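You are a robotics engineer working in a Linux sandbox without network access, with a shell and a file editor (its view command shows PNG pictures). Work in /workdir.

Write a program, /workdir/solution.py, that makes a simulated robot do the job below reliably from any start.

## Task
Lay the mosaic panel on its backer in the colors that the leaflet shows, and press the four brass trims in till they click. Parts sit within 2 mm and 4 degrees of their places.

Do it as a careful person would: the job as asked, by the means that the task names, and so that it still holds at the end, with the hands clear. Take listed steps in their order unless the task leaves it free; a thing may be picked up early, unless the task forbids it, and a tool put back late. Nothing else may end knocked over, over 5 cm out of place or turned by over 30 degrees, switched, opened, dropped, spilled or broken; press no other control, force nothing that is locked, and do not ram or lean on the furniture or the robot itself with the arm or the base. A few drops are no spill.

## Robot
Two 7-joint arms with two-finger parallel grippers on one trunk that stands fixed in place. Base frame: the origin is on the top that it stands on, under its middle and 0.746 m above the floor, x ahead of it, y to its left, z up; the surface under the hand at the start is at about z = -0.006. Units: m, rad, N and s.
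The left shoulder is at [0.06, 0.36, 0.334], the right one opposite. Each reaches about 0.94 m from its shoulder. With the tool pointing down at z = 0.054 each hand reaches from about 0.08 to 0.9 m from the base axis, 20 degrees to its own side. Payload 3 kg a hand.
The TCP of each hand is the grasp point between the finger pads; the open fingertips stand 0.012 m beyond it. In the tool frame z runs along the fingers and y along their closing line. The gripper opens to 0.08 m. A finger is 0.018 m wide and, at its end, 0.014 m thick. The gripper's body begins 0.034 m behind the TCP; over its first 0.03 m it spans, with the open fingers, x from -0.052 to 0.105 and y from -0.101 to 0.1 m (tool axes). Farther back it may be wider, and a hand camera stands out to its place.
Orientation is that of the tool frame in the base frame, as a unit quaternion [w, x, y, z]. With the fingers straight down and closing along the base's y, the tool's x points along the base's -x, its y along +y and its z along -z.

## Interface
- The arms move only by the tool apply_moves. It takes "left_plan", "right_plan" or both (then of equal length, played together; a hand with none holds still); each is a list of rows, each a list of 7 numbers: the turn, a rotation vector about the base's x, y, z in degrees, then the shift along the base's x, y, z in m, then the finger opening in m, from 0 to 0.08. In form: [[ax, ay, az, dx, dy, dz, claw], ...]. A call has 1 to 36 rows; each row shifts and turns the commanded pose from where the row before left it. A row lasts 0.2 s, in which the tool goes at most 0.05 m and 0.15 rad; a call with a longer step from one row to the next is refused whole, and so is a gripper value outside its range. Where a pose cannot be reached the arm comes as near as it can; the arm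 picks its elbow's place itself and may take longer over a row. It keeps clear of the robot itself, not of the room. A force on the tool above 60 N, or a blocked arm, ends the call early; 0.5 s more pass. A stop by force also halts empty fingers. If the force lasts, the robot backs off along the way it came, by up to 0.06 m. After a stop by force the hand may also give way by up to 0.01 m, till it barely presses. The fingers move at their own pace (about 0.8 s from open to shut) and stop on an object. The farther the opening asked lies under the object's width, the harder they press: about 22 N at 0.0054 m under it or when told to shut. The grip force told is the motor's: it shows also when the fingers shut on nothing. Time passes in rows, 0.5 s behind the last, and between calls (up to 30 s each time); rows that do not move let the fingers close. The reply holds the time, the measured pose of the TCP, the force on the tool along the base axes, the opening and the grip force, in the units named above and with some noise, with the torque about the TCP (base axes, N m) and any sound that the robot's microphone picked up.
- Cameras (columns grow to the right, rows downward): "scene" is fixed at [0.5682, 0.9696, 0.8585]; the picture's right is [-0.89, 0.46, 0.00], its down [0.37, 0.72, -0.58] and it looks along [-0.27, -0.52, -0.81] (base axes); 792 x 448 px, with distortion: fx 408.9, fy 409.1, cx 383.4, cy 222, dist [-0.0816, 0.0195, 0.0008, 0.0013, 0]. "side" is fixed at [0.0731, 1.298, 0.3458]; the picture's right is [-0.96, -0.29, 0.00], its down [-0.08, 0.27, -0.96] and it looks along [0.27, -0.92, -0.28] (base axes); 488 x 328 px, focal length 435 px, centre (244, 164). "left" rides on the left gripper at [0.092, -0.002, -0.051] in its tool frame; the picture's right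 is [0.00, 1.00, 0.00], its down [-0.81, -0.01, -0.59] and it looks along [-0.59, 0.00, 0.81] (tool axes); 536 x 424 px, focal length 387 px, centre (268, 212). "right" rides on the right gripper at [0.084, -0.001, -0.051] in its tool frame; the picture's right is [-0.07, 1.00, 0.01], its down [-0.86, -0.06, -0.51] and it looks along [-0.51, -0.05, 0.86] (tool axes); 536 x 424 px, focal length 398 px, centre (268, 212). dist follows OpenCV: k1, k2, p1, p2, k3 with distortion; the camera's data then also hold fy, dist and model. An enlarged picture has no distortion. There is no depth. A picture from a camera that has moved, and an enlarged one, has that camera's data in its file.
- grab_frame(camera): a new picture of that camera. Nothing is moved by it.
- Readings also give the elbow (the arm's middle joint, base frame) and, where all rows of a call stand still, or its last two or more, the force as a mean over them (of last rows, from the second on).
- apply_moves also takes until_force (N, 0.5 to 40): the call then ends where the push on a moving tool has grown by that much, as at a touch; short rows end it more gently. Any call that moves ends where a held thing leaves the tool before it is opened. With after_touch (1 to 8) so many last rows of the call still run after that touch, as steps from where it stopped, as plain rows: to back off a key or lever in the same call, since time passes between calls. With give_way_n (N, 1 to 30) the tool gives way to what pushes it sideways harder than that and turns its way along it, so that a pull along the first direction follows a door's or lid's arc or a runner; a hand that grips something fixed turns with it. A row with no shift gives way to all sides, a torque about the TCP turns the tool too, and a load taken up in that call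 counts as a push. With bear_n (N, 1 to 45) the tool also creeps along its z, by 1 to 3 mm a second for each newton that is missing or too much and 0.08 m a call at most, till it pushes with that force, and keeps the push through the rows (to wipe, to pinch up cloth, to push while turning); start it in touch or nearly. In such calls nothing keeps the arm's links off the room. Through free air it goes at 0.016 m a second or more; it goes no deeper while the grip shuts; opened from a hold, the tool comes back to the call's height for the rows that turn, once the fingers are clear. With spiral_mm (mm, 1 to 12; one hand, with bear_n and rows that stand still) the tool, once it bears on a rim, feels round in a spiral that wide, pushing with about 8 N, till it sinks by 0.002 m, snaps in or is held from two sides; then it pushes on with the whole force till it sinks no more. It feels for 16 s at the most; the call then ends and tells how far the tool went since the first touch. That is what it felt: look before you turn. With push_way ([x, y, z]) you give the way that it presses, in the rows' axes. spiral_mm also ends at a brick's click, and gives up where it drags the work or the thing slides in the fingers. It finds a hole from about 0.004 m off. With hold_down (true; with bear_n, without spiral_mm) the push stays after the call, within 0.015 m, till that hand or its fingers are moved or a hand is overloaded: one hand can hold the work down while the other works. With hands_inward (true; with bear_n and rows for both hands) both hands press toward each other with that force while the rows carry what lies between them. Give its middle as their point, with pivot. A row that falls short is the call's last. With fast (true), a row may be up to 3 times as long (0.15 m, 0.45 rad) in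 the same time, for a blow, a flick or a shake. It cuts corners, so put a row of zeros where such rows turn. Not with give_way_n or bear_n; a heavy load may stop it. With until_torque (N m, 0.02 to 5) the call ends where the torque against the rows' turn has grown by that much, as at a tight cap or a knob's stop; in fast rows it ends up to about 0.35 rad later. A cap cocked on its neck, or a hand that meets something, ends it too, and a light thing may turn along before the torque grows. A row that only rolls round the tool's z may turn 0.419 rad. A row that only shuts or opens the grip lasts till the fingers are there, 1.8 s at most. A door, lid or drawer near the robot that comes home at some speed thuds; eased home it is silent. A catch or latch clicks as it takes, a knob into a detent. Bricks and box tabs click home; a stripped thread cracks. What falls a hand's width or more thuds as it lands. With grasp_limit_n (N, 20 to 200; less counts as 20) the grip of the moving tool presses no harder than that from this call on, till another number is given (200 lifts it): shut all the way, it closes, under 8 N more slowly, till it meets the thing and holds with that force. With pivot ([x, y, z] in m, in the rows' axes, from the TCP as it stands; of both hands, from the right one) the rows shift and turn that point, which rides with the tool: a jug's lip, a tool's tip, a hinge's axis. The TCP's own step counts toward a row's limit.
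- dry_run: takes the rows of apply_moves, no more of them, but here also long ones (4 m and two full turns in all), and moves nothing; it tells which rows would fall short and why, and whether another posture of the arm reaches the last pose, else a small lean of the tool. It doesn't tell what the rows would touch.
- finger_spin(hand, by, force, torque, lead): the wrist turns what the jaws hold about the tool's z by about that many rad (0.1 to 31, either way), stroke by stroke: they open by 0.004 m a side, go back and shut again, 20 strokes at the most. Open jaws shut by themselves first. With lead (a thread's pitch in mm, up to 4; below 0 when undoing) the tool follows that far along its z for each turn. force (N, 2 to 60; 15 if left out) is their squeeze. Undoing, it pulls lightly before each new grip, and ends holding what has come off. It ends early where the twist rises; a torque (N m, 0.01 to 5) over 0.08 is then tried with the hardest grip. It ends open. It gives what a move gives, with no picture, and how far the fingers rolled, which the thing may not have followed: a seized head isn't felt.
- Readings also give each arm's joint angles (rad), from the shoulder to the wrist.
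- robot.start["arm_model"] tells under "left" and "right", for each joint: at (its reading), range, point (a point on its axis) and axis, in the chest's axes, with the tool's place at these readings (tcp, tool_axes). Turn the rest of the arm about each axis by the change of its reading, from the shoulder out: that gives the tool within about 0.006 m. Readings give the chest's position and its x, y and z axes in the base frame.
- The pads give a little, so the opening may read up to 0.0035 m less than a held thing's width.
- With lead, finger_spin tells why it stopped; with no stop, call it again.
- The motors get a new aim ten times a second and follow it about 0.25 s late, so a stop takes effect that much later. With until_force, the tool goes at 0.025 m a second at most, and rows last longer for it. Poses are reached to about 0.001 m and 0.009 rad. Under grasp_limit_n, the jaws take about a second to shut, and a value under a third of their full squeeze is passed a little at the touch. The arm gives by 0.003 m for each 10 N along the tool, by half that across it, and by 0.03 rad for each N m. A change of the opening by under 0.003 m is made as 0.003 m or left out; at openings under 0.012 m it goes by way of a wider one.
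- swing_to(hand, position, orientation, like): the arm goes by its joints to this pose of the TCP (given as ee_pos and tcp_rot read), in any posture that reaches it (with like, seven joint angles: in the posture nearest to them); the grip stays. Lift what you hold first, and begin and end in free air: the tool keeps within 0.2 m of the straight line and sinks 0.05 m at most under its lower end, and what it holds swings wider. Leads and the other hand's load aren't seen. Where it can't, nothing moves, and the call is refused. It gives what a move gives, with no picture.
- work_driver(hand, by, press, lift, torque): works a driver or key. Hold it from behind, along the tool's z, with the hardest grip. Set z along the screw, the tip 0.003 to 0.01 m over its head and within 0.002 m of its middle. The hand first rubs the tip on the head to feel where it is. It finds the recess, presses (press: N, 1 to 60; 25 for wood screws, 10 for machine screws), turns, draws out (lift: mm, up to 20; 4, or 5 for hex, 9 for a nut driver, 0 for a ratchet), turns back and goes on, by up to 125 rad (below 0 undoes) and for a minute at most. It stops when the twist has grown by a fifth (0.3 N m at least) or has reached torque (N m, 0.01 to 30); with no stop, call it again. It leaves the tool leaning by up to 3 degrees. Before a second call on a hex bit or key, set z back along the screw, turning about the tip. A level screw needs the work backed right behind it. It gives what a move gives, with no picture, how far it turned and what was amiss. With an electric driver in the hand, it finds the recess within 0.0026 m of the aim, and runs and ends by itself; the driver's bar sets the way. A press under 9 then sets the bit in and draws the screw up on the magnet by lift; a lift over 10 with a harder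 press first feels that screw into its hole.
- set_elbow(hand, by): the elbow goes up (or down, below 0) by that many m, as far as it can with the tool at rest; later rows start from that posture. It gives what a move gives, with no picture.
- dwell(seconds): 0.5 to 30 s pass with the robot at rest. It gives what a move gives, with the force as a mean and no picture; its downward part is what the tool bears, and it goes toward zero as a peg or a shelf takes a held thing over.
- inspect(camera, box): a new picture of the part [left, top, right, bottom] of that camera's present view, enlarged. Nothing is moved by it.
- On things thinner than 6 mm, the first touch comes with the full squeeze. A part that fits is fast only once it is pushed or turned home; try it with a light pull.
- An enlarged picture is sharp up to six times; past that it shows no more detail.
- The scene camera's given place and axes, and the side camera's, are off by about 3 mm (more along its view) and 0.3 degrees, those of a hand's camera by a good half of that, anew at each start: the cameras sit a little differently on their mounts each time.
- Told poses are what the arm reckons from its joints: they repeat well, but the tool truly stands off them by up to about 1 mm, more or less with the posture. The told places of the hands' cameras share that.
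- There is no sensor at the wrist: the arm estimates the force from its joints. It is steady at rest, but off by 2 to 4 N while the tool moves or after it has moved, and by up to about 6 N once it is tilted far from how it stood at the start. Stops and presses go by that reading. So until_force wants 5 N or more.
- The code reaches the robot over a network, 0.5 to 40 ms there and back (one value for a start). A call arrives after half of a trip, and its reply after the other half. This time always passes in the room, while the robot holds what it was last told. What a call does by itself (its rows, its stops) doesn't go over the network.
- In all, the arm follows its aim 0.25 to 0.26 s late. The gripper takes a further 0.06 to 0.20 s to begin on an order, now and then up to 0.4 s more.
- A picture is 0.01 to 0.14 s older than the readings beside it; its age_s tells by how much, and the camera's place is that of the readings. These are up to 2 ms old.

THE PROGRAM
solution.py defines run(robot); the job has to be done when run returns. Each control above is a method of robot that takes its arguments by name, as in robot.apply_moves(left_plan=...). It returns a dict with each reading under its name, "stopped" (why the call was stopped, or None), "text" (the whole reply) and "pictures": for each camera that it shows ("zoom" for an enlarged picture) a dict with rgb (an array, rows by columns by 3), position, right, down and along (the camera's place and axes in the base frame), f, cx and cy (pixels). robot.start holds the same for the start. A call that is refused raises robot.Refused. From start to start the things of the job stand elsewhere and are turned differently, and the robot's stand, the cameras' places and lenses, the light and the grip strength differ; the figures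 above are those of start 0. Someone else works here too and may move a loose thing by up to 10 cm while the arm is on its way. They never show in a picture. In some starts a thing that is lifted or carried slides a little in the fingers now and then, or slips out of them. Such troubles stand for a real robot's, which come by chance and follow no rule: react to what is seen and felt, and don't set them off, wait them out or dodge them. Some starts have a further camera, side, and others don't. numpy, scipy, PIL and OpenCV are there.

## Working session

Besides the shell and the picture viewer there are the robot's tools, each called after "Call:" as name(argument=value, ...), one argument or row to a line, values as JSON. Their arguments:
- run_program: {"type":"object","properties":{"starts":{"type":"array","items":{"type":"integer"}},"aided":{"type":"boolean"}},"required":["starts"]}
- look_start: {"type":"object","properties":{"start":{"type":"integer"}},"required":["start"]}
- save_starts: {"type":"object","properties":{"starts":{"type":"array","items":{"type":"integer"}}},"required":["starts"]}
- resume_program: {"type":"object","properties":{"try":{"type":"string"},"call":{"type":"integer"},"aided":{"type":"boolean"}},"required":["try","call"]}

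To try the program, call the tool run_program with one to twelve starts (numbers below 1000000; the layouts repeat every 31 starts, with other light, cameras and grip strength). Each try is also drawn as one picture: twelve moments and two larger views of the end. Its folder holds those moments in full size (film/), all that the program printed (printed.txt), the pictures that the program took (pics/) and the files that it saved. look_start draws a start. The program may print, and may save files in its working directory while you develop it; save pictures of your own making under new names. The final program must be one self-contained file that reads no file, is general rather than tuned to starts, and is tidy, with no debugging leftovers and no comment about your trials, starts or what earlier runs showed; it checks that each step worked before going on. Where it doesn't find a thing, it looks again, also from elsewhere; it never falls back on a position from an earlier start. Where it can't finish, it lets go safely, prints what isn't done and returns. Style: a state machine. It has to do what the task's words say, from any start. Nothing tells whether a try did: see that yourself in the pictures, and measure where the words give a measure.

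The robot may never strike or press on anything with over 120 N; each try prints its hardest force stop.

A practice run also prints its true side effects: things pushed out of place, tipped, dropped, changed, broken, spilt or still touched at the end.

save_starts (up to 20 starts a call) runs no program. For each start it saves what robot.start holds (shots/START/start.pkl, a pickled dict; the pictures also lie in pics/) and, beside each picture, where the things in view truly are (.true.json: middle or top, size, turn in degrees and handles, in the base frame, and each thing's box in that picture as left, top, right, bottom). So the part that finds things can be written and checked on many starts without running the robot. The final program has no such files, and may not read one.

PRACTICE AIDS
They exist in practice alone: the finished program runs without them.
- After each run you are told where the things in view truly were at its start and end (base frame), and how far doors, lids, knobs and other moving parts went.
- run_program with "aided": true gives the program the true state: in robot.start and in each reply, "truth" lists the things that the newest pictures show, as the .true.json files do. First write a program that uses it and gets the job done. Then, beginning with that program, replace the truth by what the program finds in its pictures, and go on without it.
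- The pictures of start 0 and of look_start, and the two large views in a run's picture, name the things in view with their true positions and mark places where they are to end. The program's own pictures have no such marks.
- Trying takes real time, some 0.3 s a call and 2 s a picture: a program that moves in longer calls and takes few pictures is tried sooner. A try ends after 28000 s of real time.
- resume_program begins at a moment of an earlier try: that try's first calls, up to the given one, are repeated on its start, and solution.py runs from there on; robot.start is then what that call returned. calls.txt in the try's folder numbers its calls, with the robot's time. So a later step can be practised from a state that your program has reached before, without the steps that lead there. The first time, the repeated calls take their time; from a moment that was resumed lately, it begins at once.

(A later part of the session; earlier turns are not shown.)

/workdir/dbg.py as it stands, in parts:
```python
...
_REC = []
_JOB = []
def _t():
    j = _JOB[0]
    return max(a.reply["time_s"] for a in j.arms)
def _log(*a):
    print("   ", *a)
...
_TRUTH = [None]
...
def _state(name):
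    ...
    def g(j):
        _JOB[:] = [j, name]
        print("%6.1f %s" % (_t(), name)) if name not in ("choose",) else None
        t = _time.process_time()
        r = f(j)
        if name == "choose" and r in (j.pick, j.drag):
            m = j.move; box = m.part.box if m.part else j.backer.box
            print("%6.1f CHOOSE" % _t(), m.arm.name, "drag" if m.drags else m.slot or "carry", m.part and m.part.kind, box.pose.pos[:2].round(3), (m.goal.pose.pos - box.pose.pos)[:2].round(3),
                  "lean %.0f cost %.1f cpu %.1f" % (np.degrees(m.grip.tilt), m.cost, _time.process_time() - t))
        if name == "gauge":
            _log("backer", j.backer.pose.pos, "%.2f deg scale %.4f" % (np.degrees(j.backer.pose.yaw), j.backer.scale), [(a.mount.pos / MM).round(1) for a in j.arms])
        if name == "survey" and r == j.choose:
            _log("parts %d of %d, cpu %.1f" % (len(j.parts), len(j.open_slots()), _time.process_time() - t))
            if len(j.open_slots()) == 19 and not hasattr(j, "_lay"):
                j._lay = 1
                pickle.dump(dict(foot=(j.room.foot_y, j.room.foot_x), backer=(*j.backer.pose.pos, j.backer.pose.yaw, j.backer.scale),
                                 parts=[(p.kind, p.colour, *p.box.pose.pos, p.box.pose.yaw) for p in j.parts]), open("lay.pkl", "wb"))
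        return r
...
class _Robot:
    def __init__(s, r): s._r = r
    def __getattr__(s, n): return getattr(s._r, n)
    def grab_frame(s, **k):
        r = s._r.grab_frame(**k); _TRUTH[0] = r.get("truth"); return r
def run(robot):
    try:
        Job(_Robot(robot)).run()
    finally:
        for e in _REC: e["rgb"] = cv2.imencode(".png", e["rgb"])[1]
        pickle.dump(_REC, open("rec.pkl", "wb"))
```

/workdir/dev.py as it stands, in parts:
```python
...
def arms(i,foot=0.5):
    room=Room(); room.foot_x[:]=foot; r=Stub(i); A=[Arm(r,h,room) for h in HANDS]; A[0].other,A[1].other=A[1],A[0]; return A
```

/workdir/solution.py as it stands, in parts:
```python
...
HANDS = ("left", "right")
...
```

Call:
run_program(
  starts=[4,9],
  aided=true,
)

```text
start 4: the program ran to its end; ended at 1192 s after 979 calls; force stops 0; side effects: none; picture: runs/020_start4/film.png
truly, at the start (base frame, m): ribbed backer middle [0.372, -0.099, 0.0], turned -92.0 degrees; long white tile middle [0.383, 0.114, -0.003], turned -81.0 degrees; short black tile middle [0.452, 0.117, -0.003], turned -95.0 degrees; medium brown tile middle [0.275, 0.265, -0.003], turned -95.0 degrees; medium green tile middle [0.46, 0.316, -0.003], turned -98.0 degrees; long brown tile middle [0.168, 0.176, -0.003], turned -90.0 degrees; short white tile middle [0.283, -0.303, -0.003], turned -95.0 degrees; short brown tile middle [0.416, -0.289, -0.003], turned -95.0 degrees; medium white tile middle [0.384, 0.299, -0.003], turned -71.0 degrees; long black tile middle [0.228, 0.257, -0.003], turned 74.0 degrees; long green tile middle [0.286, 0.14, -0.003], turned -86.0 degrees; medium black tile middle [0.468, -0.306, -0.003], turned -77.0 degrees; short brown tile middle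 [0.234, -0.33, -0.003], turned -100.0 degrees; medium brown tile middle [0.232, 0.148, -0.003], turned -86.0 degrees; short green tile middle [0.35, -0.287, -0.003], turned 89.0 degrees; long white tile middle [0.34, 0.136, -0.003], turned -80.0 degrees
truly, at the end (base frame, m): ribbed backer middle [0.373, -0.098, 0.0], turned -92.0 degrees; long white tile middle [0.427, -0.038, 0.009], turned -92.0 degrees; short black tile middle [0.424, -0.112, 0.009], turned -92.0 degrees; medium brown tile middle [0.275, 0.265, -0.003], turned -95.0 degrees; medium green tile middle [0.402, -0.025, 0.009], turned -92.0 degrees; long brown tile middle [0.399, -0.111, 0.009], turned -92.0 degrees; short white tile middle [0.396, -0.185, 0.009], turned -91.0 degrees; short brown tile middle [0.376, -0.011, 0.009], turned -92.0 degrees; medium white tile middle [0.374, -0.074, 0.009], turned -92.0 degrees; long black tile middle [0.228, 0.257, -0.003], turned 74.0 degrees; long green tile middle [0.286, 0.14, -0.003], turned -86.0 degrees; medium black tile middle [0.468, -0.306, -0.003], turned -77.0 degrees; short brown tile middle [0.234, -0.33, -0.003], turned -100.0 degrees; medium brown tile middle [0.422, -0.174, 0.009], turned -92.0 degrees; short green tile middle [0.35, -0.287, -0.003], turned 89.0 degrees; long white tile middle [0.333, 0.127, -0.003], turned -80.0 degrees
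 of 11, cpu 6.4
 675.6 CHOOSE right black long tile of step 4 long tile [0.227 0.258] [ 0.143 -0.418] lean 0 cost 1.1 cpu 0.1
 675.6 pick
    #81 fit_box 0.84 d [0.7 1.8 0. ] [ 0.  -0.  -0.7]
pick: the arm fell short
 697.0 let_go
 700.2 survey
    #82 fit_backer 0.92 reach 4.0 d [ 0.3 -0.1  0. ] 0.05 deg
    parts 11 of 11, cpu 13.9
 765.1 CHOOSE right black long tile of step 4 long tile [0.227 0.258] [ 0.142 -0.417] lean 0 cost 1.0 cpu 0.1
 765.1 pick
    #96 fit_box 0.75 d [ 1.   2.2 -0. ] [ 0.   0.  -0.7]
pick: the arm fell short
 778.9 let_go
 782.1 survey
    #97 fit_backer 0.92 reach 4.0 d [-0.2  0.3  0. ] -0.02 deg
    parts 11 of 11, cpu 6.5
 816.2 CHOOSE right black long tile of step 4 long tile [0.227 0.258] [ 0.143 -0.417] lean 0 cost 1.1 cpu 0.1
 816.2 pick
    #104 fit_box 0.71 d [0.9 1.6 0. ] [ 0.  -0.  -0.7]
pick: the arm fell short
 837.8 let_go
 841.0 survey
    #105 fit_backer 0.93 reach 4.0 d [-0.1  0.2  0. ] -0.00 deg
    parts 11 of 11, cpu 13.3
 905.9 CHOOSE right black long tile of step 4 long tile [0.227 0.258] [ 0.142 -0.417] lean 0 cost 1.0 cpu 0.1
 905.9 pick
    #119 fit_box 0.78 d [0.6 1.8 0. ] [ 0.  -0.  -0.7]
pick: the arm fell short
 923.0 let_go
 927.0 survey
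    #120 fit_backer 0.92 reach 4.0 d [ 0.2 -0.1  0. ] 0.01 deg
    parts 11 of 11, cpu 14.9
 991.3 CHOOSE right black long tile of step 4 long tile [0.227 0.258] [ 0.143 -0.417] lean 0 cost 0.9 cpu 0.1
 991.3 pick
    #134 fit_box 0.82 d [ 0.7  1.6 -0. ] [ 0.   0.  -0.6]
pick: the arm fell short
1004.2 let_go
1007.6 survey
    #135 fit_backer 0.92 reach 4.0 d [0.  0.2 0. ] -0.01 deg
    parts 11 of 11, cpu 15.2
1076.7 CHOOSE right black long tile of step 4 long tile [0.228 0.258] [ 0.142 -0.417] lean 0 cost 1.0 cpu 0.1
1076.7 pick
    #149 fit_box 0.83 d [ 0.4  2.1 -0. ] [ 0.   0.  -0.7]
pick: the arm fell short
1092.8 let_go
1096.0 survey
    #150 fit_backer 0.92 reach 4.0 d [ 0.1 -0.   0. ] -0.02 deg
    parts 11 of 11, cpu 16.1
1166.3 CHOOSE right black long tile of step 4 long tile [0.227 0.258] [ 0.143 -0.417] lean 0 cost 1.0 cpu 0.1
1166.3 pick
    #164 fit_box 0.75 d [ 1.3  1.9 -0. ] [ 0.   0.  -0.7]
pick: the arm fell short
1179.0 let_go
1182.9 finish
Not done: black long tile of step 4, green long tile of step 5, black medium tile of step 5, brown short tile of step 5, brown medium tile of step 6, green short tile of step 6, white long tile of step 6, brass short trim of step 7, brass short trim of step 7, brass long trim of step 8, brass long trim of step 8

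start 9: the program ran to its end; ended at 1049 s after 773 calls; force stops 1, the hardest at 160 N; side effects: light bar leaflet tipped; light bar leaflet was pushed out of place; picture: runs/020_start9/film.png
truly, at the start (base frame, m): ribbed backer middle [0.355, -0.058, 0.005], turned -88.0 degrees; long white tile middle [0.289, 0.159, 0.002], turned 92.0 degrees; short black tile middle [0.071, -0.167, 0.002], turned -75.0 degrees; medium brown tile middle [0.231, 0.328, 0.002], turned -71.0 degrees; medium green tile middle [0.42, 0.301, 0.002], turned -96.0 degrees; long brown tile middle [0.37, -0.424, 0.002], turned -152.0 degrees; short white tile middle [0.268, -0.284, 0.002], turned -70.0 degrees; short brown tile middle [0.382, -0.247, 0.002], turned -78.0 degrees; medium white tile middle [0.043, 0.168, 0.002], turned -128.0 degrees; long black tile middle [0.415, 0.145, 0.002], turned -96.0 degrees; long green tile middle [0.3, 0.309, 0.002], turned 100.0 degrees; medium black tile middle [0.364, 0.28, 0.002], turned -80.0 degrees; short brown tile middle [0.373, -0.32, 0.002], turned -113.0 degrees; medium brown tile middle [0.338, 0.153, 0.002], turned 109.0 degrees; short green tile middle [0.32, -0.294, 0.002], turned -113.0 degrees; long white tile middle [0.247, 0.142, 0.002], turned 97.0 degrees
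truly, at the end (base frame, m): ribbed backer middle [0.32, -0.06, 0.005], turned -89.0 degrees; long white tile middle [0.372, 0.005, 0.014], turned 91.0 degrees; short black tile middle [0.374, -0.071, 0.014], turned -88.0 degrees; medium brown tile middle [0.231, 0.328, 0.002], turned -71.0 degrees; medium green tile middle [0.345, 0.016, 0.014], turned -89.0 degrees; long brown tile middle [0.347, -0.072, 0.014], turned -88.0 degrees; short white tile middle [0.349, -0.148, 0.014], turned -89.0 degrees; short brown tile middle [0.382, -0.247, 0.002], turned -78.0 degrees; medium white tile middle [0.124, 0.179, 0.002], turned -126.0 degrees; long black tile middle [0.408, 0.142, 0.002], turned -86.0 degrees; long green tile middle [0.3, 0.309, 0.002], turned 100.0 degrees; medium black tile middle [0.358, 0.278, 0.002], turned -75.0 degrees; short brown tile middle [0.318, 0.028, 0.014], turned -88.0 degrees; medium brown tile middle [0.375, -0.134, 0.014], turned 92.0 degrees; short green tile middle [0.32, -0.294, 0.002], turned -113.0 degrees; long white tile middle [0.247, 0.142, 0.002], turned 97.0 degrees
drag medium tile [0.04 0.17] [0.089 0.011] lean 20 cost 2.0 cpu 0.5
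 786.6 drag
drag: the arm fell short
 807.1 let_go
 810.8 survey
    #91 fit_backer 0.94 reach 4.0 d [ 0.1 -0.   0. ] -0.01 deg
    parts 12 of 12, cpu 6.6
 843.6 CHOOSE right drag medium tile [0.041 0.169] [0.089 0.011] lean 20 cost 2.0 cpu 0.5
 843.6 drag
    #98 fit_box 0.82 d [0.5 2.1 0. ] [-0.  -0.  -0.3]
    heard None | stopped stopped in row 9 (right hand): the force on the tool changed by as much as was asked; the 
    touch 12.7 over table, 10.9 over lowest
    #99 fit_box 0.83 d [0.  0.2 0. ] [-0.   0.  -1.1]
 881.1 CHOOSE right white medium tile of step 4 medium tile [0.123 0.18 ] [ 0.196 -0.216] lean 0 cost 1.2 cpu 0.1
 881.1 pick
    #100 fit_box 0.97 d [-0.5  1.7  0. ] [0.  0.  1.4]
    heard None | stopped stopped in row 12 (right hand): the force on the tool changed by as much as was asked; the
    touch 0.3 over table, 6.3 over lowest
    width -1.5
 894.7 place
    width -1.5
    #101 fit_box 0.33 d [ 0.3 -0.1  0. ] [-0. -0. -0.]
    #101 fit_backer 0.93 reach 1.6 d [ 0.4 -0.  -0.1] -0.02 deg
place: the medium tile has shifted in the fingers
 898.3 let_go
    heard None | stopped stopped in row 13 (right hand): the force on the tool changed by as much as was asked; the
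    touch 6.2 over table, 6.3 over lowest
 911.8 survey
    #102 fit_backer 0.96 reach 4.0 d [ 0.5 -0.   0. ] 0.03 deg
    parts 12 of 12, cpu 6.4
 943.9 CHOOSE right white medium tile of step 4 medium tile [0.122 0.181] [ 0.197 -0.216] lean 0 cost 1.2 cpu 0.1
 943.9 pick
    #109 fit_box 0.97 d [ 0.9 -1.   0. ] [ 0.  -0.  -1.1]
    heard None | stopped stopped in row 5 (right hand): the force on the tool changed by as much as was asked; the 
    touch 16.2 over table, 22.2 over lowest
pick: something lies under the fingers
 961.4 let_go
 964.7 survey
    #110 fit_backer 0.56 reach 4.0 d [-0.4  0.1 -0. ] -0.04 deg
    parts 6 of 12, cpu 16.9
choose: there is no room to get at the next part or its place
1034.7 let_go
1038.8 survey
    #124 fit_backer 0.37 reach 4.0 d [-0.1 -0.  -0. ] 0.10 deg
    #124 fit_backer 0.37 reach 12.0 d [ 2.2  0.1 -0. ] -0.97 deg
1042.4 finish
Not done: white medium tile of step 4, black long tile of step 4, green long tile of step 5, black medium tile of step 5, brown short tile of step 5, brown medium tile of step 6, green short tile of step 6, white long tile of step 6, brass short trim of step 7, brass short trim of step 7, brass long trim of step 8, brass long trim of step 8
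```

```bash
cd /workdir && grep -v "force on the tool changed" runs/020_start4/printed.txt | head -150
```

```text
   0.0 clear
  11.8 find
    #0 fit_backer 0.96 reach 6.0 d [-1.5  2.8 -0. ] 0.35 deg
  18.6 scout
  40.2 gauge
    touch 8.4 over table, 10.9 over lowest
    backer [ 0.3718 -0.098  -0.0067] -92.24 deg scale 0.9607 [array([0.1, 1.4, 0.1]), array([-3.1,  1.2, -1.8])]
 105.8 survey
    #16 fit_backer 0.86 reach 4.0 d [-0.3  0.2  0. ] 0.02 deg
    parts 19 of 19, cpu 6.5
 144.7 CHOOSE right brown medium tile of step 2 medium tile [0.231 0.15 ] [ 0.19  -0.323] lean 0 cost 1.0 cpu 0.2
 144.7 pick
    #23 fit_box 0.88 d [ 1.2 -0.6  0. ] [-0.  -0.  -0.6]
    touch -0.3 over table, 5.7 over lowest
    width -1.4
 167.7 place
    width -1.4
    #24 fit_box 0.93 d [-0.   0.2  0.3] [-0.  -0.3  0. ]
    #24 fit_backer 0.88 reach 1.6 d [ 0.9 -0.1  0.1] -0.10 deg
    touch 16.9 over table, 5.0 over lowest
 176.6 seat
    touch 20.6 over table, 3.5 over lowest
 181.6 CHOOSE right drag long tile [0.339 0.137] [-0.007 -0.01 ] lean 0 cost 0.1 cpu 2.9
 181.6 drag
    #25 fit_box 0.56 d [ 1.4 -0.2  0. ] [-0. -0.  0.]
    touch 9.3 over table, 7.7 over lowest
    #26 fit_box 0.72 d [ 0.3 -0.3  0. ] [-0.  -0.   0.2]
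 197.2 CHOOSE right white long tile of step 2 long tile [0.383 0.114] [ 0.044 -0.153] lean 0 cost 0.2 cpu 0.2
 197.2 pick
    #27 fit_box 0.78 d [ 1.4 -0.6  0. ] [-0.  -0.   0.5]
    touch -0.2 over table, 5.8 over lowest
    width -1.1
 207.4 place
    width -1.1
    #28 fit_box 0.95 d [-0.4 -0.2  0.6] [0.  0.  0.4]
    #28 fit_backer 0.72 reach 1.6 d [ 0.2  0.4 -0.4] 0.12 deg
    touch 17.1 over table, 5.1 over lowest
 217.7 seat
    touch 20.8 over table, 3.7 over lowest
 222.7 CHOOSE right carry short tile [0.451 0.117] [-0.041  0.015] lean 0 cost 0.4 cpu 0.7
 222.7 pick
    #29 fit_box 0.66 d [1.2 1.  0. ] [ 0.  -0.   0.2]
    touch -0.3 over table, 5.7 over lowest
    width -0.8
 236.5 put
    touch 1.9 over table, 5.9 over lowest
 242.4 CHOOSE right black short tile of step 2 short tile [0.41  0.132] [ 0.014 -0.244] lean 0 cost 0.7 cpu 0.1
 242.4 pick
    #30 fit_box 0.55 d [ 2.1  0.7 -0. ] [0.  0.  0.1]
    touch -0.2 over table, 5.8 over lowest
    width -1.4
 253.8 place
    width -1.4
    #31 fit_box 0.93 d [ 0.8 -0.2 -0.3] [-0.   0.4  0.1]
    #31 fit_backer 0.72 reach 1.6 d [ 0.4  0.5 -0.1] -0.01 deg
    touch 17.1 over table, 4.5 over lowest
 262.8 seat
    touch 20.7 over table, 3.6 over lowest
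 267.8 CHOOSE right brown long tile of step 3 long tile [0.167 0.177] [ 0.231 -0.287] lean 0 cost 0.6 cpu 0.2
 267.8 pick
    #32 fit_box 0.88 d [1.3 1.3 0. ] [-0.  -0.   0.1]
    touch -0.2 over table, 5.8 over lowest
    width -1.1
 279.0 place
    width -1.1
    #33 fit_box 0.77 d [-0.7 -0.2  0.8] [0.  0.5 0.2]
    #33 fit_backer 0.69 reach 1.6 d [-0.5  0.2 -0.2] 0.16 deg
    touch 20.7 over table, 9.1 over lowest
 287.7 seat
    touch 20.6 over table, 3.5 over lowest
 293.3 CHOOSE left white short tile of step 3 short tile [ 0.282 -0.302] [0.113 0.119] lean 0 cost 0.7 cpu 0.1
 293.3 pick
    #34 fit_box 0.97 d [-0.8 -0.1  0. ] [-0.  -0.   0.2]
    touch -0.5 over table, 5.5 over lowest
    width -1.4
 321.9 place
    width -1.4
    #35 fit_box 0.96 d [0.4 0.1 0.1] [-0.  -0.1  0. ]
    #35 fit_backer 0.91 reach 1.6 d [-0.3 -1.1 -0.3] -0.10 deg
    touch 20.3 over table, 7.7 over lowest
 329.9 seat
    touch 20.2 over table, 3.1 over lowest
 335.0 CHOOSE left carry medium tile [0.459 0.317] [-0.049 -0.125] lean 0 cost 0.4 cpu 0.6
 335.0 pick
    #36 fit_box 0.96 d [ 1.2 -0.2  0. ] [-0.   0.  -0.8]
    touch -0.6 over table, 5.4 over lowest
    width -0.8
 350.6 put
    touch 1.2 over table, 5.8 over lowest
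 357.6 CHOOSE left green medium tile of step 3 medium tile [0.41  0.192] [-0.009 -0.217] lean 0 cost 0.6 cpu 0.1
 357.6 pick
    #37 fit_box 0.94 d [ 0.4  0.7 -0. ] [-0.  -0.   0.4]
    touch -0.6 over table, 5.4 over lowest
    width -1.4
 370.3 place
    width -1.4
    #38 fit_box 0.95 d [-0.4 -0.   0.1] [-0. -0. -0.]
    #38 fit_backer 0.92 reach 1.6 d [ 0.3  0.3 -0.4] 0.06 deg
    touch 20.5 over table, 8.2 over lowest
 380.0 seat
    touch 20.3 over table, 3.2 over lowest
 385.3 CHOOSE right brown short tile of step 4 short tile [ 0.415 -0.289] [-0.039  0.277] lean 0 cost 0.7 cpu 0.3
 385.3 pick
    #39 fit_box 0.93 d [1.9 1.2 0. ] [-0.  -0.  -0.6]
    touch -0.4 over table, 5.6 over lowest
    width -1.4
 408.7 place
    width -1.4
    #40 fit_box 0.90 d [0.1 0.1 0.1] [-0.  -0.3  0. ]
    #40 fit_backer 0.81 reach 1.6 d [ 0.2  0.8 -0.2] 0.05 deg
    touch 20.8 over table, 8.8 over lowest
 418.1 seat
    touch 20.6 over table, 3.5 over lowest
 423.0 CHOOSE right black long tile of step 4 long tile [0.228 0.258] [ 0.143 -0.416] lean 0 cost 0.7 cpu 0.1
 423.0 pick
    #41 fit_box 0.70 d [1.2 2.2 0. ] [ 0.  -0.  -0.6]
pick: the arm fell short
 432.4 let_go
 436.8 survey
    #42 fit_backer 0.92 reach 4.0 d [-0.6 -0.3  0. ] -0.12 deg
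    parts 12 of 12, cpu 14.7
 501.8 CHOOSE left white medium tile of step 4 medium tile [0.383 0.3  ] [-0.01  -0.373] lean 0 cost 0.9 cpu 0.1
 501.8 pick
    #56 fit_box 0.96 d [ 0.9 -0.8  0. ] [-0.  -0.   1.2]
    touch -0.6 over table, 5.4 over lowest
    width -1.4
 518.5 place
    width -1.4
    #57 fit_box 0.95 d [0.1 0.2 0.4] [-0.  -0.2  0. ]
    #57 fit_backer 0.92 reach 1.6 d [ 0.1 -0.7 -0.3] 0.03 deg
    touch 20.4 over table, 8.1 over lowest
 527.1 seat
    touch 20.4 over table, 3.3 over lowest
 531.8 CHOOSE right black long tile of step 4 long tile [0.227 0.259] [ 0.143 -0.418] lean 0 cost 1.1 cpu 0.1
 531.8 pick
    #58 fit_box 0.80 d [ 0.4  1.8 -0. ] [-0.   0.  -0.7]
pick: the arm fell short
 555.5 let_go
 560.2 survey
    #59 fit_backer 0.92 reach 4.0 d [-0.2  0.6  0. ] -0.01 deg
    parts 11 of 11, cpu 13.5
 624.6 CHOOSE right black long tile of step 4 long tile [0.227 0.258] [ 0.143 -0.417] lean 0 cost 0.9 cpu 0.1
 624.6 pick
    #73 fit_box 0.76 d [ 1.3  1.9 -0. ] [ 0.   0.  -0.7]
pick: the arm fell short
 636.8 let_go
 640.0 survey
    #74 fit_backer 0.92 reach 4.0 d [-0.1 -0.1  0. ] -0.03 deg
    parts 11 of 11, cpu 6.4
 675.6 CHOOSE right black long tile of step 4 long tile [0.227 0.258] [ 0.143 -0.418] lean 0 cost 1.1 cpu 0.1
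```

```bash
cd /workdir && grep -v "force on the tool changed" runs/020_start9/printed.txt | head -190 | cut -c1-150
```

```text
   0.0 clear
   9.4 find
    #0 fit_backer 0.97 reach 6.0 d [-0.7  1.2 -0. ] -0.29 deg
    #0 fit_backer 0.97 reach 6.0 d [-0.7 -5.8  0. ] -0.29 deg
    #0 fit_backer 0.64 reach 6.0 d [-1.1 -0.8 -0. ] -0.32 deg
    #0 fit_backer 0.97 reach 6.0 d [-0.7 -2.3 -0. ] -0.29 deg
    #0 fit_backer 0.97 reach 6.0 d [-0.7 -2.3  0. ] -0.29 deg
    #0 fit_backer 0.73 reach 6.0 d [ 0.1 -2.5  0. ] 2.19 deg
    #0 fit_backer 0.65 reach 6.0 d [-0.3 -2.3  0. ] -0.05 deg
    #0 fit_backer 0.97 reach 6.0 d [-0.7  1.2 -0. ] 2.21 deg
    #1 fit_backer 0.97 reach 6.0 d [-0.  -0.2  0. ] -0.23 deg
  19.1 scout
  43.0 gauge
    touch 12.7 over table, 12.4 over lowest
    backer [ 0.3544 -0.0579 -0.0031] -87.67 deg scale 0.9825 [array([ 2.2,  0.9, -0.6]), array([ 0. , -2.6, -1.6])]
 113.5 survey
    #17 fit_backer 0.95 reach 4.0 d [-1.1 -0.9  0. ] 0.42 deg
    parts 19 of 19, cpu 13.4
 186.8 CHOOSE right drag None [ 0.353 -0.059] [-0.035  0.   ] lean 0 cost 0.3 cpu 8.1
 186.8 drag
    #31 fit_backer 0.94 reach 4.0 d [-0.2  0.3 -0. ] 0.19 deg
    touch 14.3 over table, 6.6 over lowest
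    #32 fit_backer 0.93 reach 4.0 d [ 1.  -1.2 -0. ] -1.56 deg
 217.0 CHOOSE right white long tile of step 2 long tile [0.287 0.158] [ 0.084 -0.154] lean 0 cost 0.4 cpu 0.2
 217.0 pick
    #33 fit_box 0.97 d [-0.2  0.2  0. ] [ 0.  -0.  -0.8]
    touch -0.0 over table, 6.0 over lowest
    width -1.2
 228.9 place
    width -1.2
    #34 fit_box 0.73 d [-0.2  0.4  0. ] [-0.  -0.  -0.2]
    #34 fit_backer 0.89 reach 1.6 d [ 0.1 -0.5 -0. ] -0.13 deg
    touch 17.8 over table, 5.1 over lowest
 237.7 seat
    touch 21.8 over table, 4.2 over lowest
 242.7 CHOOSE right brown medium tile of step 2 medium tile [0.336 0.153] [ 0.038 -0.288] lean 0 cost 0.5 cpu 0.1
 242.7 pick
    #35 fit_box 0.93 d [2.  0.2 0. ] [ 0. -0. -1.]
    touch 0.2 over table, 6.2 over lowest
    width -1.5
 253.2 place
    width -1.5
    #36 fit_box 0.72 d [-0.8  0.1 -0.2] [-0.  -0.3  0.1]
    #36 fit_backer 0.94 reach 1.6 d [ 0.6 -0.4  0.1] 0.08 deg
    touch 17.8 over table, 4.9 over lowest
 263.7 seat
    touch 21.7 over table, 4.1 over lowest
 268.6 CHOOSE left carry short tile [ 0.07  -0.167] [ 0.08  -0.021] lean 20 cost 2.1 cpu 1.4
 268.6 pick
pick: the arm fell short
 290.7 let_go
 294.5 survey
    #37 fit_backer 0.95 reach 4.0 d [-0.   1.1  0. ] -0.12 deg
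    parts 17 of 17, cpu 6.4
 336.0 CHOOSE left carry short tile [ 0.07  -0.167] [0.24  0.299] lean 20 cost 1.8 cpu 1.4
 336.0 pick
    heard None | stopped stopped (left hand): the force on the tool passed its limit at 160 N (the readings are fro
pick: stopped (left hand): the force on the tool passed its limit at 160 N (the readings are from after the stop); the commanded pose is now the measu
 341.7 let_go
 344.8 survey
    #44 fit_backer 0.91 reach 4.0 d [-1.   0.2 -0. ] -0.02 deg
    parts 17 of 17, cpu 6.8
 384.8 CHOOSE left carry short tile [ 0.07  -0.167] [ 0.08  -0.041] lean 20 cost 1.9 cpu 1.5
 384.8 pick
    #51 fit_box 0.81 d [-0.6  1.1  0. ] [0.  0.  1.6]
    touch 3.4 over table, 9.4 over lowest
    width -1.2
 403.0 put
    touch 5.6 over table, 6.3 over lowest
 411.7 CHOOSE left black short tile of step 2 short tile [ 0.15  -0.208] [0.222 0.137] lean 0 cost 0.8 cpu 0.1
 411.7 pick
    #52 fit_box 0.89 d [0.2 0.6 0. ] [0.  0.  1.3]
    touch 0.5 over table, 6.5 over lowest
    width -1.5
 425.2 place
    width -1.5
    #53 fit_box 0.93 d [-0.  -0.2 -0.4] [-0.  -0.5 -0. ]
    #53 fit_backer 0.92 reach 1.6 d [1.5 0.4 0. ] 0.05 deg
    touch 18.1 over table, 4.9 over lowest
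 434.5 seat
    touch 22.1 over table, 4.5 over lowest
 439.6 CHOOSE left white short tile of step 3 short tile [ 0.267 -0.283] [0.081 0.136] lean 0 cost 0.5 cpu 0.1
 439.6 pick
    #54 fit_box 0.94 d [0.1 1.3 0. ] [-0.   0.   0.3]
    touch 0.5 over table, 6.5 over lowest
    width -1.5
 451.3 place
    width -1.5
    #55 fit_box 0.96 d [ 0.5 -0.2 -0. ] [ 0.  -0.2 -0. ]
    #55 fit_backer 0.91 reach 1.6 d [ 0.5 -0.6 -0.2] -0.10 deg
    touch 21.9 over table, 9.1 over lowest
 459.5 seat
    touch 22.2 over table, 4.6 over lowest
 463.9 CHOOSE right brown long tile of step 3 long tile [ 0.37  -0.423] [-0.022  0.351] lean 0 cost 1.1 cpu 0.1
 463.9 pick
    #56 fit_box 0.96 d [2.  0.5 0. ] [ 0.  -0.   0.9]
    touch 0.2 over table, 6.2 over lowest
    width -1.2
 486.4 place
    width -1.2
    #57 fit_box 0.72 d [-0.4  0.6  0.3] [-0.   0.4  0.1]
    #57 fit_backer 0.87 reach 1.6 d [-1.3 -0.6  0.1] 0.26 deg
    touch 21.8 over table, 9.3 over lowest
 495.7 seat
    touch 21.9 over table, 4.3 over lowest
 500.0 CHOOSE right carry medium tile [0.384 0.289] [-0.074 -0.097] lean 0 cost 0.7 cpu 0.5
 500.0 pick
    #58 fit_box 0.96 d [-0.5  0.6 -0. ] [-0. -0.  2.]
    touch -0.0 over table, 6.0 over lowest
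    width -1.0
 514.0 put
    touch 1.9 over table, 5.9 over lowest
 521.6 CHOOSE right green medium tile of step 3 medium tile [0.31  0.192] [ 0.034 -0.176] lean 0 cost 0.6 cpu 0.1
 521.6 pick
    #59 fit_box 0.95 d [-0.3 -0.8  0. ] [ 0.  -0.  -1.2]
    touch 0.2 over table, 6.2 over lowest
    width -1.5
 534.3 place
    width -1.5
    #60 fit_box 0.73 d [-0.4  0.  -0.1] [-0.  -0.1  0. ]
    #60 fit_backer 0.89 reach 1.6 d [ 0.   0.1 -0.1] -0.05 deg
    touch 21.7 over table, 8.1 over lowest
 542.5 seat
    touch 21.6 over table, 4.0 over lowest
 546.8 CHOOSE right brown short tile of step 4 short tile [ 0.372 -0.319] [-0.055  0.347] lean 0 cost 1.0 cpu 0.2
 546.8 pick
    #61 fit_box 0.95 d [0.8 2.  0. ] [ 0.  -0.   1.7]
    touch 0.2 over table, 6.2 over lowest
    width -1.5
 559.8 place
    width -1.5
    #62 fit_box 0.90 d [ 0.   0.1 -0. ] [-0.   0.3  0. ]
    #62 fit_backer 0.94 reach 1.6 d [ 0.1 -0.2  0. ] -0.01 deg
    touch 21.5 over table, 8.5 over lowest
 571.0 seat
    touch 21.5 over table, 3.9 over lowest
 575.0 CHOOSE right drag medium tile [0.041 0.17 ] [0.089 0.011] lean 20 cost 1.7 cpu 0.5
 575.0 drag
drag: the arm fell short
 581.0 let_go
 585.6 survey
    #63 fit_backer 0.95 reach 4.0 d [-0.4  1.   0. ] 0.03 deg
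    parts 12 of 12, cpu 6.1
 618.7 CHOOSE right drag medium tile [0.04 0.17] [0.089 0.011] lean 20 cost 2.0 cpu 0.4
 618.7 drag
drag: the arm fell short
 637.6 let_go
 640.5 survey
    #70 fit_backer 0.94 reach 4.0 d [-0.3 -0.4  0. ] 0.02 deg
    parts 12 of 12, cpu 6.6
 672.5 CHOOSE right drag medium tile [0.041 0.17 ] [0.089 0.011] lean 20 cost 2.0 cpu 0.5
 672.5 drag
drag: the arm fell short
 691.5 let_go
 694.3 survey
    #77 fit_backer 0.94 reach 4.0 d [0.1 0.  0. ] -0.02 deg
    parts 12 of 12, cpu 6.4
 727.8 CHOOSE right drag medium tile [0.04 0.17] [0.089 0.011] lean 20 cost 2.0 cpu 0.5
 727.8 drag
drag: the arm fell short
 746.9 let_go
 750.5 survey
    #84 fit_backer 0.93 reach 4.0 d [-0.2  0.2  0. ] 0.00 deg
    parts 12 of 12, cpu 6.3
 786.6 CHOOSE right drag medium tile [0.04 0.17] [0.089 0.011] lean 20 cost 2.0 cpu 0.5
 786.6 drag
drag: the arm fell short
 807.1 let_go
 810.8 survey
    #91 fit_backer 0.94 reach 4.0 d [ 0.1 -0.   0. ] -0.01 deg
    parts 12 of 12, cpu 6.6
 843.6 CHOOSE right drag medium tile [0.041 0.169] [0.089 0.011] lean 20 cost 2.0 cpu 0.5
 843.6 drag
    #98 fit_box 0.82 d [0.5 2.1 0. ] [-0.  -0.  -0.3]
    touch 12.7 over table, 10.9 over lowest
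    #99 fit_box 0.83 d [0.  0.2 0. ] [-0.   0.  -1.1]
 881.1 CHOOSE right white medium tile of step 4 medium tile [0.123 0.18 ] [ 0.196 -0.216] lean 0 cost 1.2 cpu 0.1
 881.1 pick
    #100 fit_box 0.97 d [-0.5  1.7  0. ] [0.  0.  1.4]
    touch 0.3 over table, 6.3 over lowest
    width -1.5
 894.7 place
    width -1.5
    #101 fit_box 0.33 d [ 0.3 -0.1  0. ] [-0. -0. -0.]
    #101 fit_backer 0.93 reach 1.6 d [ 0.4 -0.  -0.1] -0.02 deg
place: the medium tile has shifted in the fingers
 898.3 let_go
    touch 6.2 over table, 6.3 over lowest
 911.8 survey
    #102 fit_backer 0.96 reach 4.0 d [ 0.5 -0.   0. ] 0.03 deg
```

View /workdir/runs/020_start9/film.png

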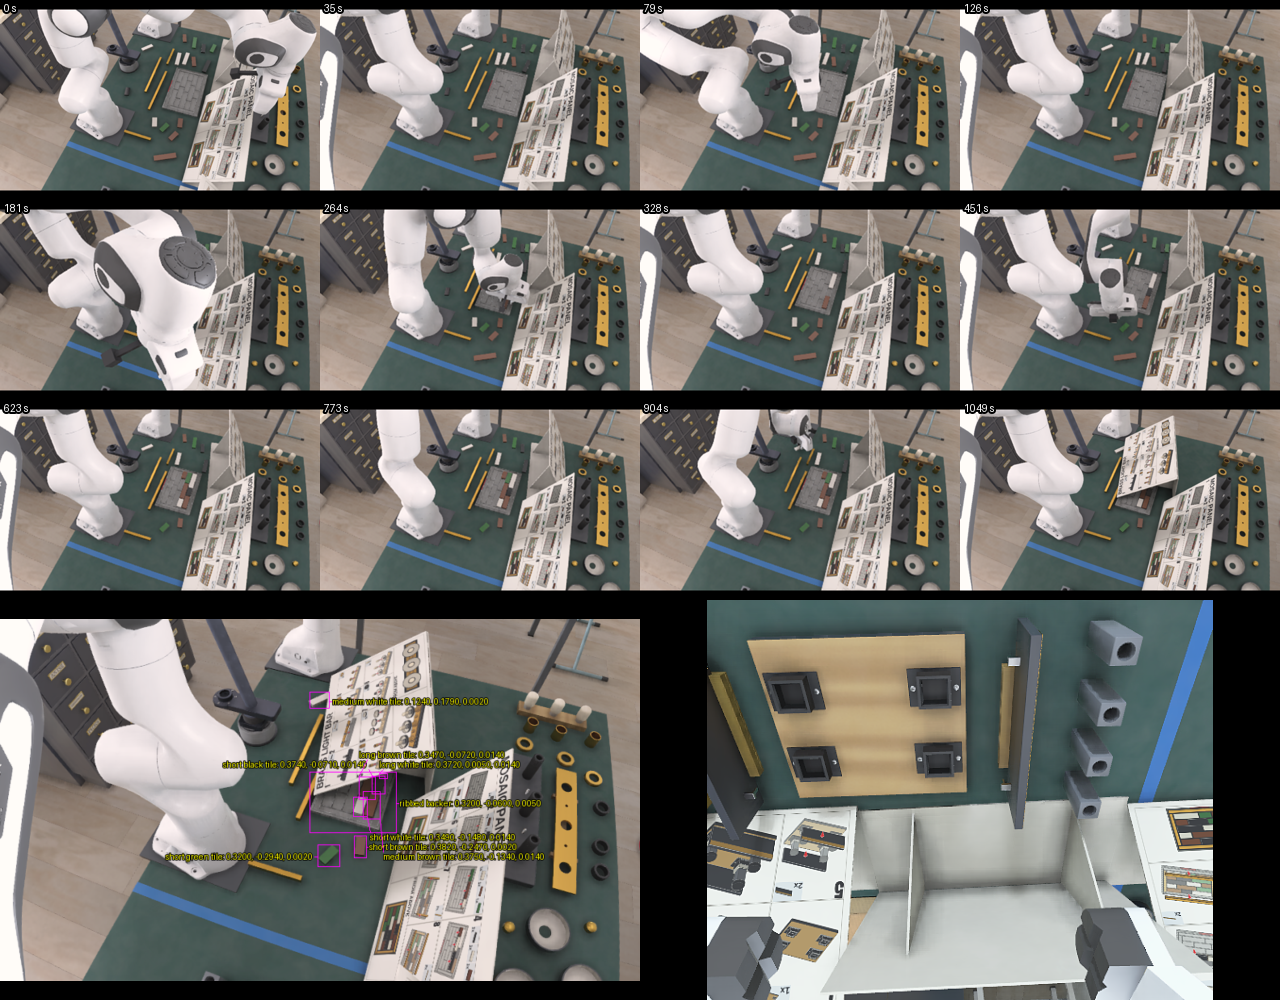

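```bash
cd /workdir && head -c 1500 runs/020_start9/calls.txt; echo; awk '{ if ($0 ~ /(33[4-9]|34[0-4])\.[0-9] s/) print }' runs/020_start9/calls.txt | cut -c1-420 | head -30; grep -n "160 N" runs/020_start9/printed.txt
```

```text
1 1.1 s apply_moves
2 1.9 s apply_moves
3 4.9 s swing_to
4 6.8 s swing_to
5 9.4 s swing_to
6 12.1 s swing_to
7 14.7 s swing_to
8 15.4 s apply_moves
9 15.5 s grab_frame
10 18.4 s swing_to
11 19.1 s apply_moves
12 19.2 s grab_frame
13 22.9 s swing_to
14 23.6 s apply_moves
15 23.6 s grab_frame
16 25.4 s swing_to
17 26.1 s apply_moves
18 26.1 s grab_frame
19 27.9 s swing_to
20 28.6 s apply_moves
21 28.7 s grab_frame
22 31.6 s swing_to
23 35.0 s swing_to
24 38.0 s swing_to
25 40.1 s swing_to
26 40.8 s apply_moves
27 40.8 s grab_frame
28 42.3 s swing_to
29 43.0 s apply_moves
30 43.0 s grab_frame
31 46.1 s swing_to
32 48.3 s swing_to
33 49.0 s apply_moves
34 49.0 s grab_frame
35 55.4 s swing_to
36 56.1 s apply_moves
37 56.1 s grab_frame
38 58.9 s swing_to
39 59.6 s apply_moves
40 59.6 s grab_frame
41 62.6 s swing_to
42 63.3 s apply_moves
43 63.3 s grab_frame
44 65.1 s swing_to
45 65.8 s apply_moves
46 65.8 s grab_frame
47 67.6 s apply_moves
48 70.3 s swing_to
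49 73.5 s apply_moves
50 74.5 s apply_moves
51 78.8 s swing_to
52 80.7 s swing_to
53 82.5 s swing_to
54 86.9 s swing_to
55 89.2 s swing_to
56 90.5 s swing_to
57 91.2 s apply_moves
58 91.3 s grab_frame
59 92.9 s swing_to
60 93.6 s apply_moves
61 93.6 s grab_frame
62 96.2 s swing_to
63 97.0 s apply_moves
64 97.0 s grab_frame
65 103.7 s swing_to
66 104.4 s apply_moves
67 104.4 s grab_frame
68 105.3 s swing_to
69 112.8 s swing_to
70 113.5 s apply_moves
71 113.5 s grab_frame
72 116.8 s swing_to
73 118.3 s swing_to
74 119.0 s apply_m
223 335.3 s swing_to
224 336.0 s apply_moves
225 336.0 s grab_frame
226 339.5 s apply_moves
227 341.7 s swing_to
228 342.6 s apply_moves
229 343.3 s apply_moves
230 344.0 s apply_moves
231 344.8 s apply_moves
65:    heard None | stopped stopped (left hand): the force on the tool passed its limit at 160 N (the readings are fro
66:pick: stopped (left hand): the force on the tool passed its limit at 160 N (the readings are from after the stop); the commanded pose is now the measured one
```

```bash
cd /workdir && python - <<'EOF'
import re
s=open('dbg.py').read()
s=s.replace('''    def __getattr__(s, n): return getattr(s._r, n)
    def grab_frame(s, **k):
        r = s._r.grab_frame(**k); _TRUTH[0] = r.get("truth"); return r
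''','''    def __getattr__(s, n): return getattr(s._r, n)
    def grab_frame(s, **k):
        r = s._r.grab_frame(**k); _TRUTH[0] = r.get("truth"); return r
    def swing_to(s, **k):
        arm = _JOB[0].arms[HANDS.index(k["hand"])]; q0 = arm.joints
        e = dict(t=_t(), q0=q0, other=arm.other.joints, **k); _SW.append(e)
        try:
            r = s._r.swing_to(**k)
        except s._r.Refused as x:
            e["refused"] = str(x); _log("REFUSED", k["hand"], np.round(k["position"], 3), np.round(k["like"], 2), str(x)[:300]); raise
        e["q1"] = q1 = np.array(r[k["hand"] + "_joint angles"]); e["text"] = r["text"]
        if np.abs(q1 - k["like"]).max() > 0.15:
            _log("ASTRAY t=%.1f" % r["time_s"], k["hand"], np.round(k["position"], 3), "from", q0.round(2), "like", np.round(k["like"], 2), "got", q1.round(2))
        return r
_SW = []
''')
s=s.replace('''        pickle.dump(_REC, open("rec.pkl", "wb"))''','''        pickle.dump(_REC, open("rec.pkl", "wb")); pickle.dump(_SW, open("sw.pkl", "wb"))''')
s=s.replace('''        t = _time.process_time()
        r = f(j)''','''        t = _time.process_time()
        if name == "let_go":
            _N[0] += 1
            if _N[0] >= _STOP: j.setbacks = 99
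        r = f(j)''')
s=s.replace("_JOB = []\n","_JOB = []\n_N = [0]\n_STOP = 3\n")
open('dbg.py','w').write(s)
EOF
cat src/*.py dbg.py > solution.py; ls runs/020_start9 runs/020_start9/* | head -30
```

```text
runs/020_start9/calls.txt
runs/020_start9/film.png
runs/020_start9/lay.pkl
runs/020_start9/printed.txt
runs/020_start9/rec.pkl
runs/020_start9/solution.py

runs/020_start9:
calls.txt
film
film.png
lay.pkl
pics
printed.txt
rec.pkl
solution.py

runs/020_start9/film:
00_0s.png
01_35s.png
02_79s.png
03_126s.png
04_181s.png
05_264s.png
06_328s.png
07_451s.png
08_623s.png
09_773s.png
10_904s.png
11_1049s.png
```

Call:
run_program(
  starts=[4,9],
  aided=true,
)

```text
start 4: the program ran to its end; ended at 656 s after 507 calls; force stops 0; side effects: none; picture: runs/021_start4/film.png
truly, at the start (base frame, m): ribbed backer middle [0.372, -0.099, 0.0], turned -92.0 degrees; long white tile middle [0.383, 0.114, -0.003], turned -81.0 degrees; short black tile middle [0.452, 0.117, -0.003], turned -95.0 degrees; medium brown tile middle [0.275, 0.265, -0.003], turned -95.0 degrees; medium green tile middle [0.46, 0.316, -0.003], turned -98.0 degrees; long brown tile middle [0.168, 0.176, -0.003], turned -90.0 degrees; short white tile middle [0.283, -0.303, -0.003], turned -95.0 degrees; short brown tile middle [0.416, -0.289, -0.003], turned -95.0 degrees; medium white tile middle [0.384, 0.299, -0.003], turned -71.0 degrees; long black tile middle [0.228, 0.257, -0.003], turned 74.0 degrees; long green tile middle [0.286, 0.14, -0.003], turned -86.0 degrees; medium black tile middle [0.468, -0.306, -0.003], turned -77.0 degrees; short brown tile middle [0.234, -0.33, -0.003], turned -100.0 degrees; medium brown tile middle [0.232, 0.148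, -0.003], turned -86.0 degrees; short green tile middle [0.35, -0.287, -0.003], turned 89.0 degrees; long white tile middle [0.34, 0.136, -0.003], turned -80.0 degrees
truly, at the end (base frame, m): ribbed backer middle [0.373, -0.098, 0.0], turned -92.0 degrees; long white tile middle [0.427, -0.038, 0.009], turned -92.0 degrees; short black tile middle [0.424, -0.112, 0.009], turned -92.0 degrees; medium brown tile middle [0.275, 0.265, -0.003], turned -95.0 degrees; medium green tile middle [0.401, -0.025, 0.009], turned -92.0 degrees; long brown tile middle [0.398, -0.111, 0.009], turned -92.0 degrees; short white tile middle [0.395, -0.185, 0.009], turned -93.0 degrees; short brown tile middle [0.376, -0.012, 0.009], turned -91.0 degrees; medium white tile middle [0.374, -0.074, 0.009], turned -93.0 degrees; long black tile middle [0.228, 0.257, -0.003], turned 74.0 degrees; long green tile middle [0.286, 0.14, -0.003], turned -86.0 degrees; medium black tile middle [0.468, -0.306, -0.003], turned -77.0 degrees; short brown tile middle [0.234, -0.33, -0.003], turned -100.0 degrees; medium brown tile middle [0.422, -0.174, 0.009], turned -92.0 degrees; short green tile middle [0.35, -0.287, -0.003], turned 89.0 degrees; long white tile middle [0.334, 0.127, -0.003], turned -80.0 degrees
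72  0.06  1.84 -0.06  0.59 -0.05] it found no way there; nothing moved
    REFUSED right [0.224 0.253 0.037] [ 1.21  0.71  0.1   1.85 -0.09  0.6  -0.08] it found no way there; nothing moved
    REFUSED right [0.225 0.254 0.033] [ 1.24  0.72  0.06  1.84 -0.06  0.59 -0.05] it found no way there; nothing moved
    REFUSED right [0.228 0.257 0.026] [ 1.31  0.74  0.    1.83 -0.    0.57  0.01] it found no way there; nothing moved
    REFUSED right [0.225 0.254 0.031] [ 1.25  0.73  0.06  1.84 -0.06  0.59 -0.04] it found no way there; nothing moved
    REFUSED right [0.228 0.257 0.026] [ 1.31  0.74  0.    1.83 -0.    0.57  0.01] it found no way there; nothing moved
pick: the arm fell short
 562.5 let_go
 567.2 survey
    #59 fit_backer 0.92 reach 4.0 d [-0.1  0.3  0. ] -0.01 deg
    ASTRAY t=586.2 right [0.309 0.073 0.366] from [ 0.25 -0.68  0.36  2.65  0.71  1.01  1.78] like [ 1.15  0.08 -0.02  1.84 -0.18  1.62 -0.42] got [ 0.96  0.08  0.18  1.84 -0.2   1.62 -0.41]
    parts 11 of 11, cpu 13.2
 630.5 CHOOSE right black long tile of step 4 long tile [0.227 0.258] [ 0.142 -0.418] lean 0 cost 0.9 cpu 0.1
 630.5 pick
    #73 fit_box 0.82 d [ 0.6  2.  -0. ] [ 0.   0.  -0.8]
    REFUSED right [0.228 0.258 0.026] [ 1.31  0.74  0.    1.83 -0.    0.57  0.01] it found no way there; nothing moved
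    REFUSED right [0.228 0.258 0.026] [ 1.31  0.74  0.    1.83 -0.    0.57  0.01] it found no way there; nothing moved
    REFUSED right [0.228 0.258 0.026] [ 1.31  0.74  0.    1.83 -0.    0.57  0.01] it found no way there; nothing moved
    REFUSED right [0.227 0.254 0.033] [ 1.25  0.72  0.06  1.84 -0.06  0.59 -0.04] it found no way there; nothing moved
    REFUSED right [0.227 0.254 0.033] [ 1.25  0.72  0.06  1.84 -0.06  0.59 -0.04] it found no way there; nothing moved
    REFUSED right [0.228 0.258 0.026] [ 1.31  0.74  0.    1.83 -0.    0.57  0.01] it found no way there; nothing moved
    REFUSED right [0.227 0.255 0.031] [ 1.25  0.73  0.06  1.84 -0.05  0.59 -0.02] it found no way there; nothing moved
    REFUSED right [0.228 0.258 0.026] [ 1.31  0.74  0.    1.83 -0.    0.57  0.01] it found no way there; nothing moved
pick: the arm fell short
 643.5 let_go
 646.5 finish
Not done: black long tile of step 4, green long tile of step 5, black medium tile of step 5, brown short tile of step 5, brown medium tile of step 6, green short tile of step 6, white long tile of step 6, brass short trim of step 7, brass short trim of step 7, brass long trim of step 8, brass long trim of step 8

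start 9: the program ran to its end; ended at 514 s after 346 calls; force stops 1, the hardest at 60 N; side effects: none; picture: runs/021_start9/film.png
truly, at the start (base frame, m): ribbed backer middle [0.355, -0.058, 0.005], turned -88.0 degrees; long white tile middle [0.289, 0.159, 0.002], turned 92.0 degrees; short black tile middle [0.071, -0.167, 0.002], turned -75.0 degrees; medium brown tile middle [0.231, 0.328, 0.002], turned -71.0 degrees; medium green tile middle [0.42, 0.301, 0.002], turned -96.0 degrees; long brown tile middle [0.37, -0.424, 0.002], turned -152.0 degrees; short white tile middle [0.268, -0.284, 0.002], turned -70.0 degrees; short brown tile middle [0.382, -0.247, 0.002], turned -78.0 degrees; medium white tile middle [0.043, 0.168, 0.002], turned -128.0 degrees; long black tile middle [0.415, 0.145, 0.002], turned -96.0 degrees; long green tile middle [0.3, 0.309, 0.002], turned 100.0 degrees; medium black tile middle [0.364, 0.28, 0.002], turned -80.0 degrees; short brown tile middle [0.373, -0.32, 0.002], turned -113.0 degrees; medium brown tile middle [0.338, 0.153, 0.002], turned 109.0 degrees; short green tile middle [0.32, -0.294, 0.002], turned -113.0 degrees; long white tile middle [0.247, 0.142, 0.002], turned 97.0 degrees
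truly, at the end (base frame, m): ribbed backer middle [0.312, -0.071, 0.005], turned -87.0 degrees; long white tile middle [0.362, -0.005, 0.014], turned 94.0 degrees; short black tile middle [0.327, 0.132, 0.002], turned 89.0 degrees; medium brown tile middle [0.231, 0.328, 0.002], turned -71.0 degrees; medium green tile middle [0.385, 0.289, 0.002], turned -81.0 degrees; long brown tile middle [0.37, -0.424, 0.002], turned -152.0 degrees; short white tile middle [0.268, -0.284, 0.002], turned -70.0 degrees; short brown tile middle [0.382, -0.247, 0.002], turned -78.0 degrees; medium white tile middle [0.043, 0.168, 0.002], turned -128.0 degrees; long black tile middle [0.409, 0.142, 0.002], turned -87.0 degrees; long green tile middle [0.3, 0.309, 0.002], turned 100.0 degrees; medium black tile middle [0.36, 0.279, 0.002], turned -77.0 degrees; short brown tile middle [0.373, -0.32, 0.002], turned -113.0 degrees; medium brown tile middle [0.346, -0.144, 0.017], turned 93.0 degrees; short green tile middle [0.32, -0.294, 0.002], turned -113.0 degrees; long white tile middle [0.247, 0.142, 0.002], turned 97.0 degrees
9 reach 6.0 d [0.2 0.5 0. ] -0.58 deg
 367.0 survey
    #49 fit_backer 0.35 reach 4.0 d [ 1.1  1.9 -0. ] 0.65 deg
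    #49 fit_backer 0.87 reach 12.0 d [-1.1 11.2 -0. ] 3.11 deg
    ASTRAY t=374.1 left [0.578 0.416 0.365] from [ 1.14  0.24  0.01  1.85 -0.18  1.46 -0.37] like [-0.08  0.02  0.    1.93 -0.09  1.4  -0.83] got [ 0.19  0.02 -0.26  1.92 -0.09  1.4  -0.84]
    ASTRAY t=421.9 left [0.576 0.415 0.411] from [ 1.09  0.19  0.06  1.68 -0.18  1.68 -0.4 ] like [-0.1  -0.01  0.03  1.84 -0.09  1.51 -0.85] got [ 0.19 -0.01 -0.26  1.84 -0.09  1.51 -0.84]
    parts 17 of 18, cpu 13.3
 436.6 CHOOSE right drag None [ 0.325 -0.071] [-0.015  0.   ] lean 0 cost 0.2 cpu 0.4
 436.6 drag
    #63 fit_backer 0.92 reach 4.0 d [ 1.  -0.3 -0. ] 0.28 deg
    heard None | stopped stopped in row 11 (right hand): the force on the tool changed by as much as was asked; the
    touch 15.9 over table, 8.2 over lowest
    #64 fit_backer 0.93 reach 4.0 d [ 2.   0.7 -0. ] 0.26 deg
 455.1 CHOOSE left carry short tile [ 0.068 -0.166] [0.262 0.298] lean 20 cost 2.0 cpu 1.1
 455.1 pick
    #65 fit_box 0.85 d [0.5 0.9 0. ] [0.  0.  1.6]
    heard None | stopped stopped in row 11 (left hand): the force on the tool changed by as much as was asked; the 
    touch 3.4 over table, 9.4 over lowest
    width -1.2
 482.8 put
    heard None | stopped stopped in row 14 (left hand): the force on the tool changed by as much as was asked; the 
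    touch 5.6 over table, 6.2 over lowest
 492.6 CHOOSE left black short tile of step 2 short tile [0.33  0.132] [ 0.035 -0.212] lean 0 cost 0.5 cpu 0.1
 492.6 pick
    #66 fit_box 0.66 d [0.8 1.4 0. ] [0.  0.  0.5]
    heard None | stopped stopped in row 13 (left hand): the force on the tool changed by as much as was asked; the 
    touch 0.4 over table, 6.4 over lowest
    heard None | stopped stopped in row 2 (left hand): the held thing left the tool; the commanded pose is now the 
pick: the short tile is not held as it should be
 502.5 let_go
 505.6 finish
Not done: black short tile of step 2, brown medium tile of step 2, green medium tile of step 3, brown long tile of step 3, white short tile of step 3, brown short tile of step 4, white medium tile of step 4, black long tile of step 4, green long tile of step 5, black medium tile of step 5, brown short tile of step 5, brown medium tile of step 6, green short tile of step 6, white long tile of step 6, brass short trim of step 7, brass short trim of step 7, brass long trim of step 8, brass long trim of step 8
```

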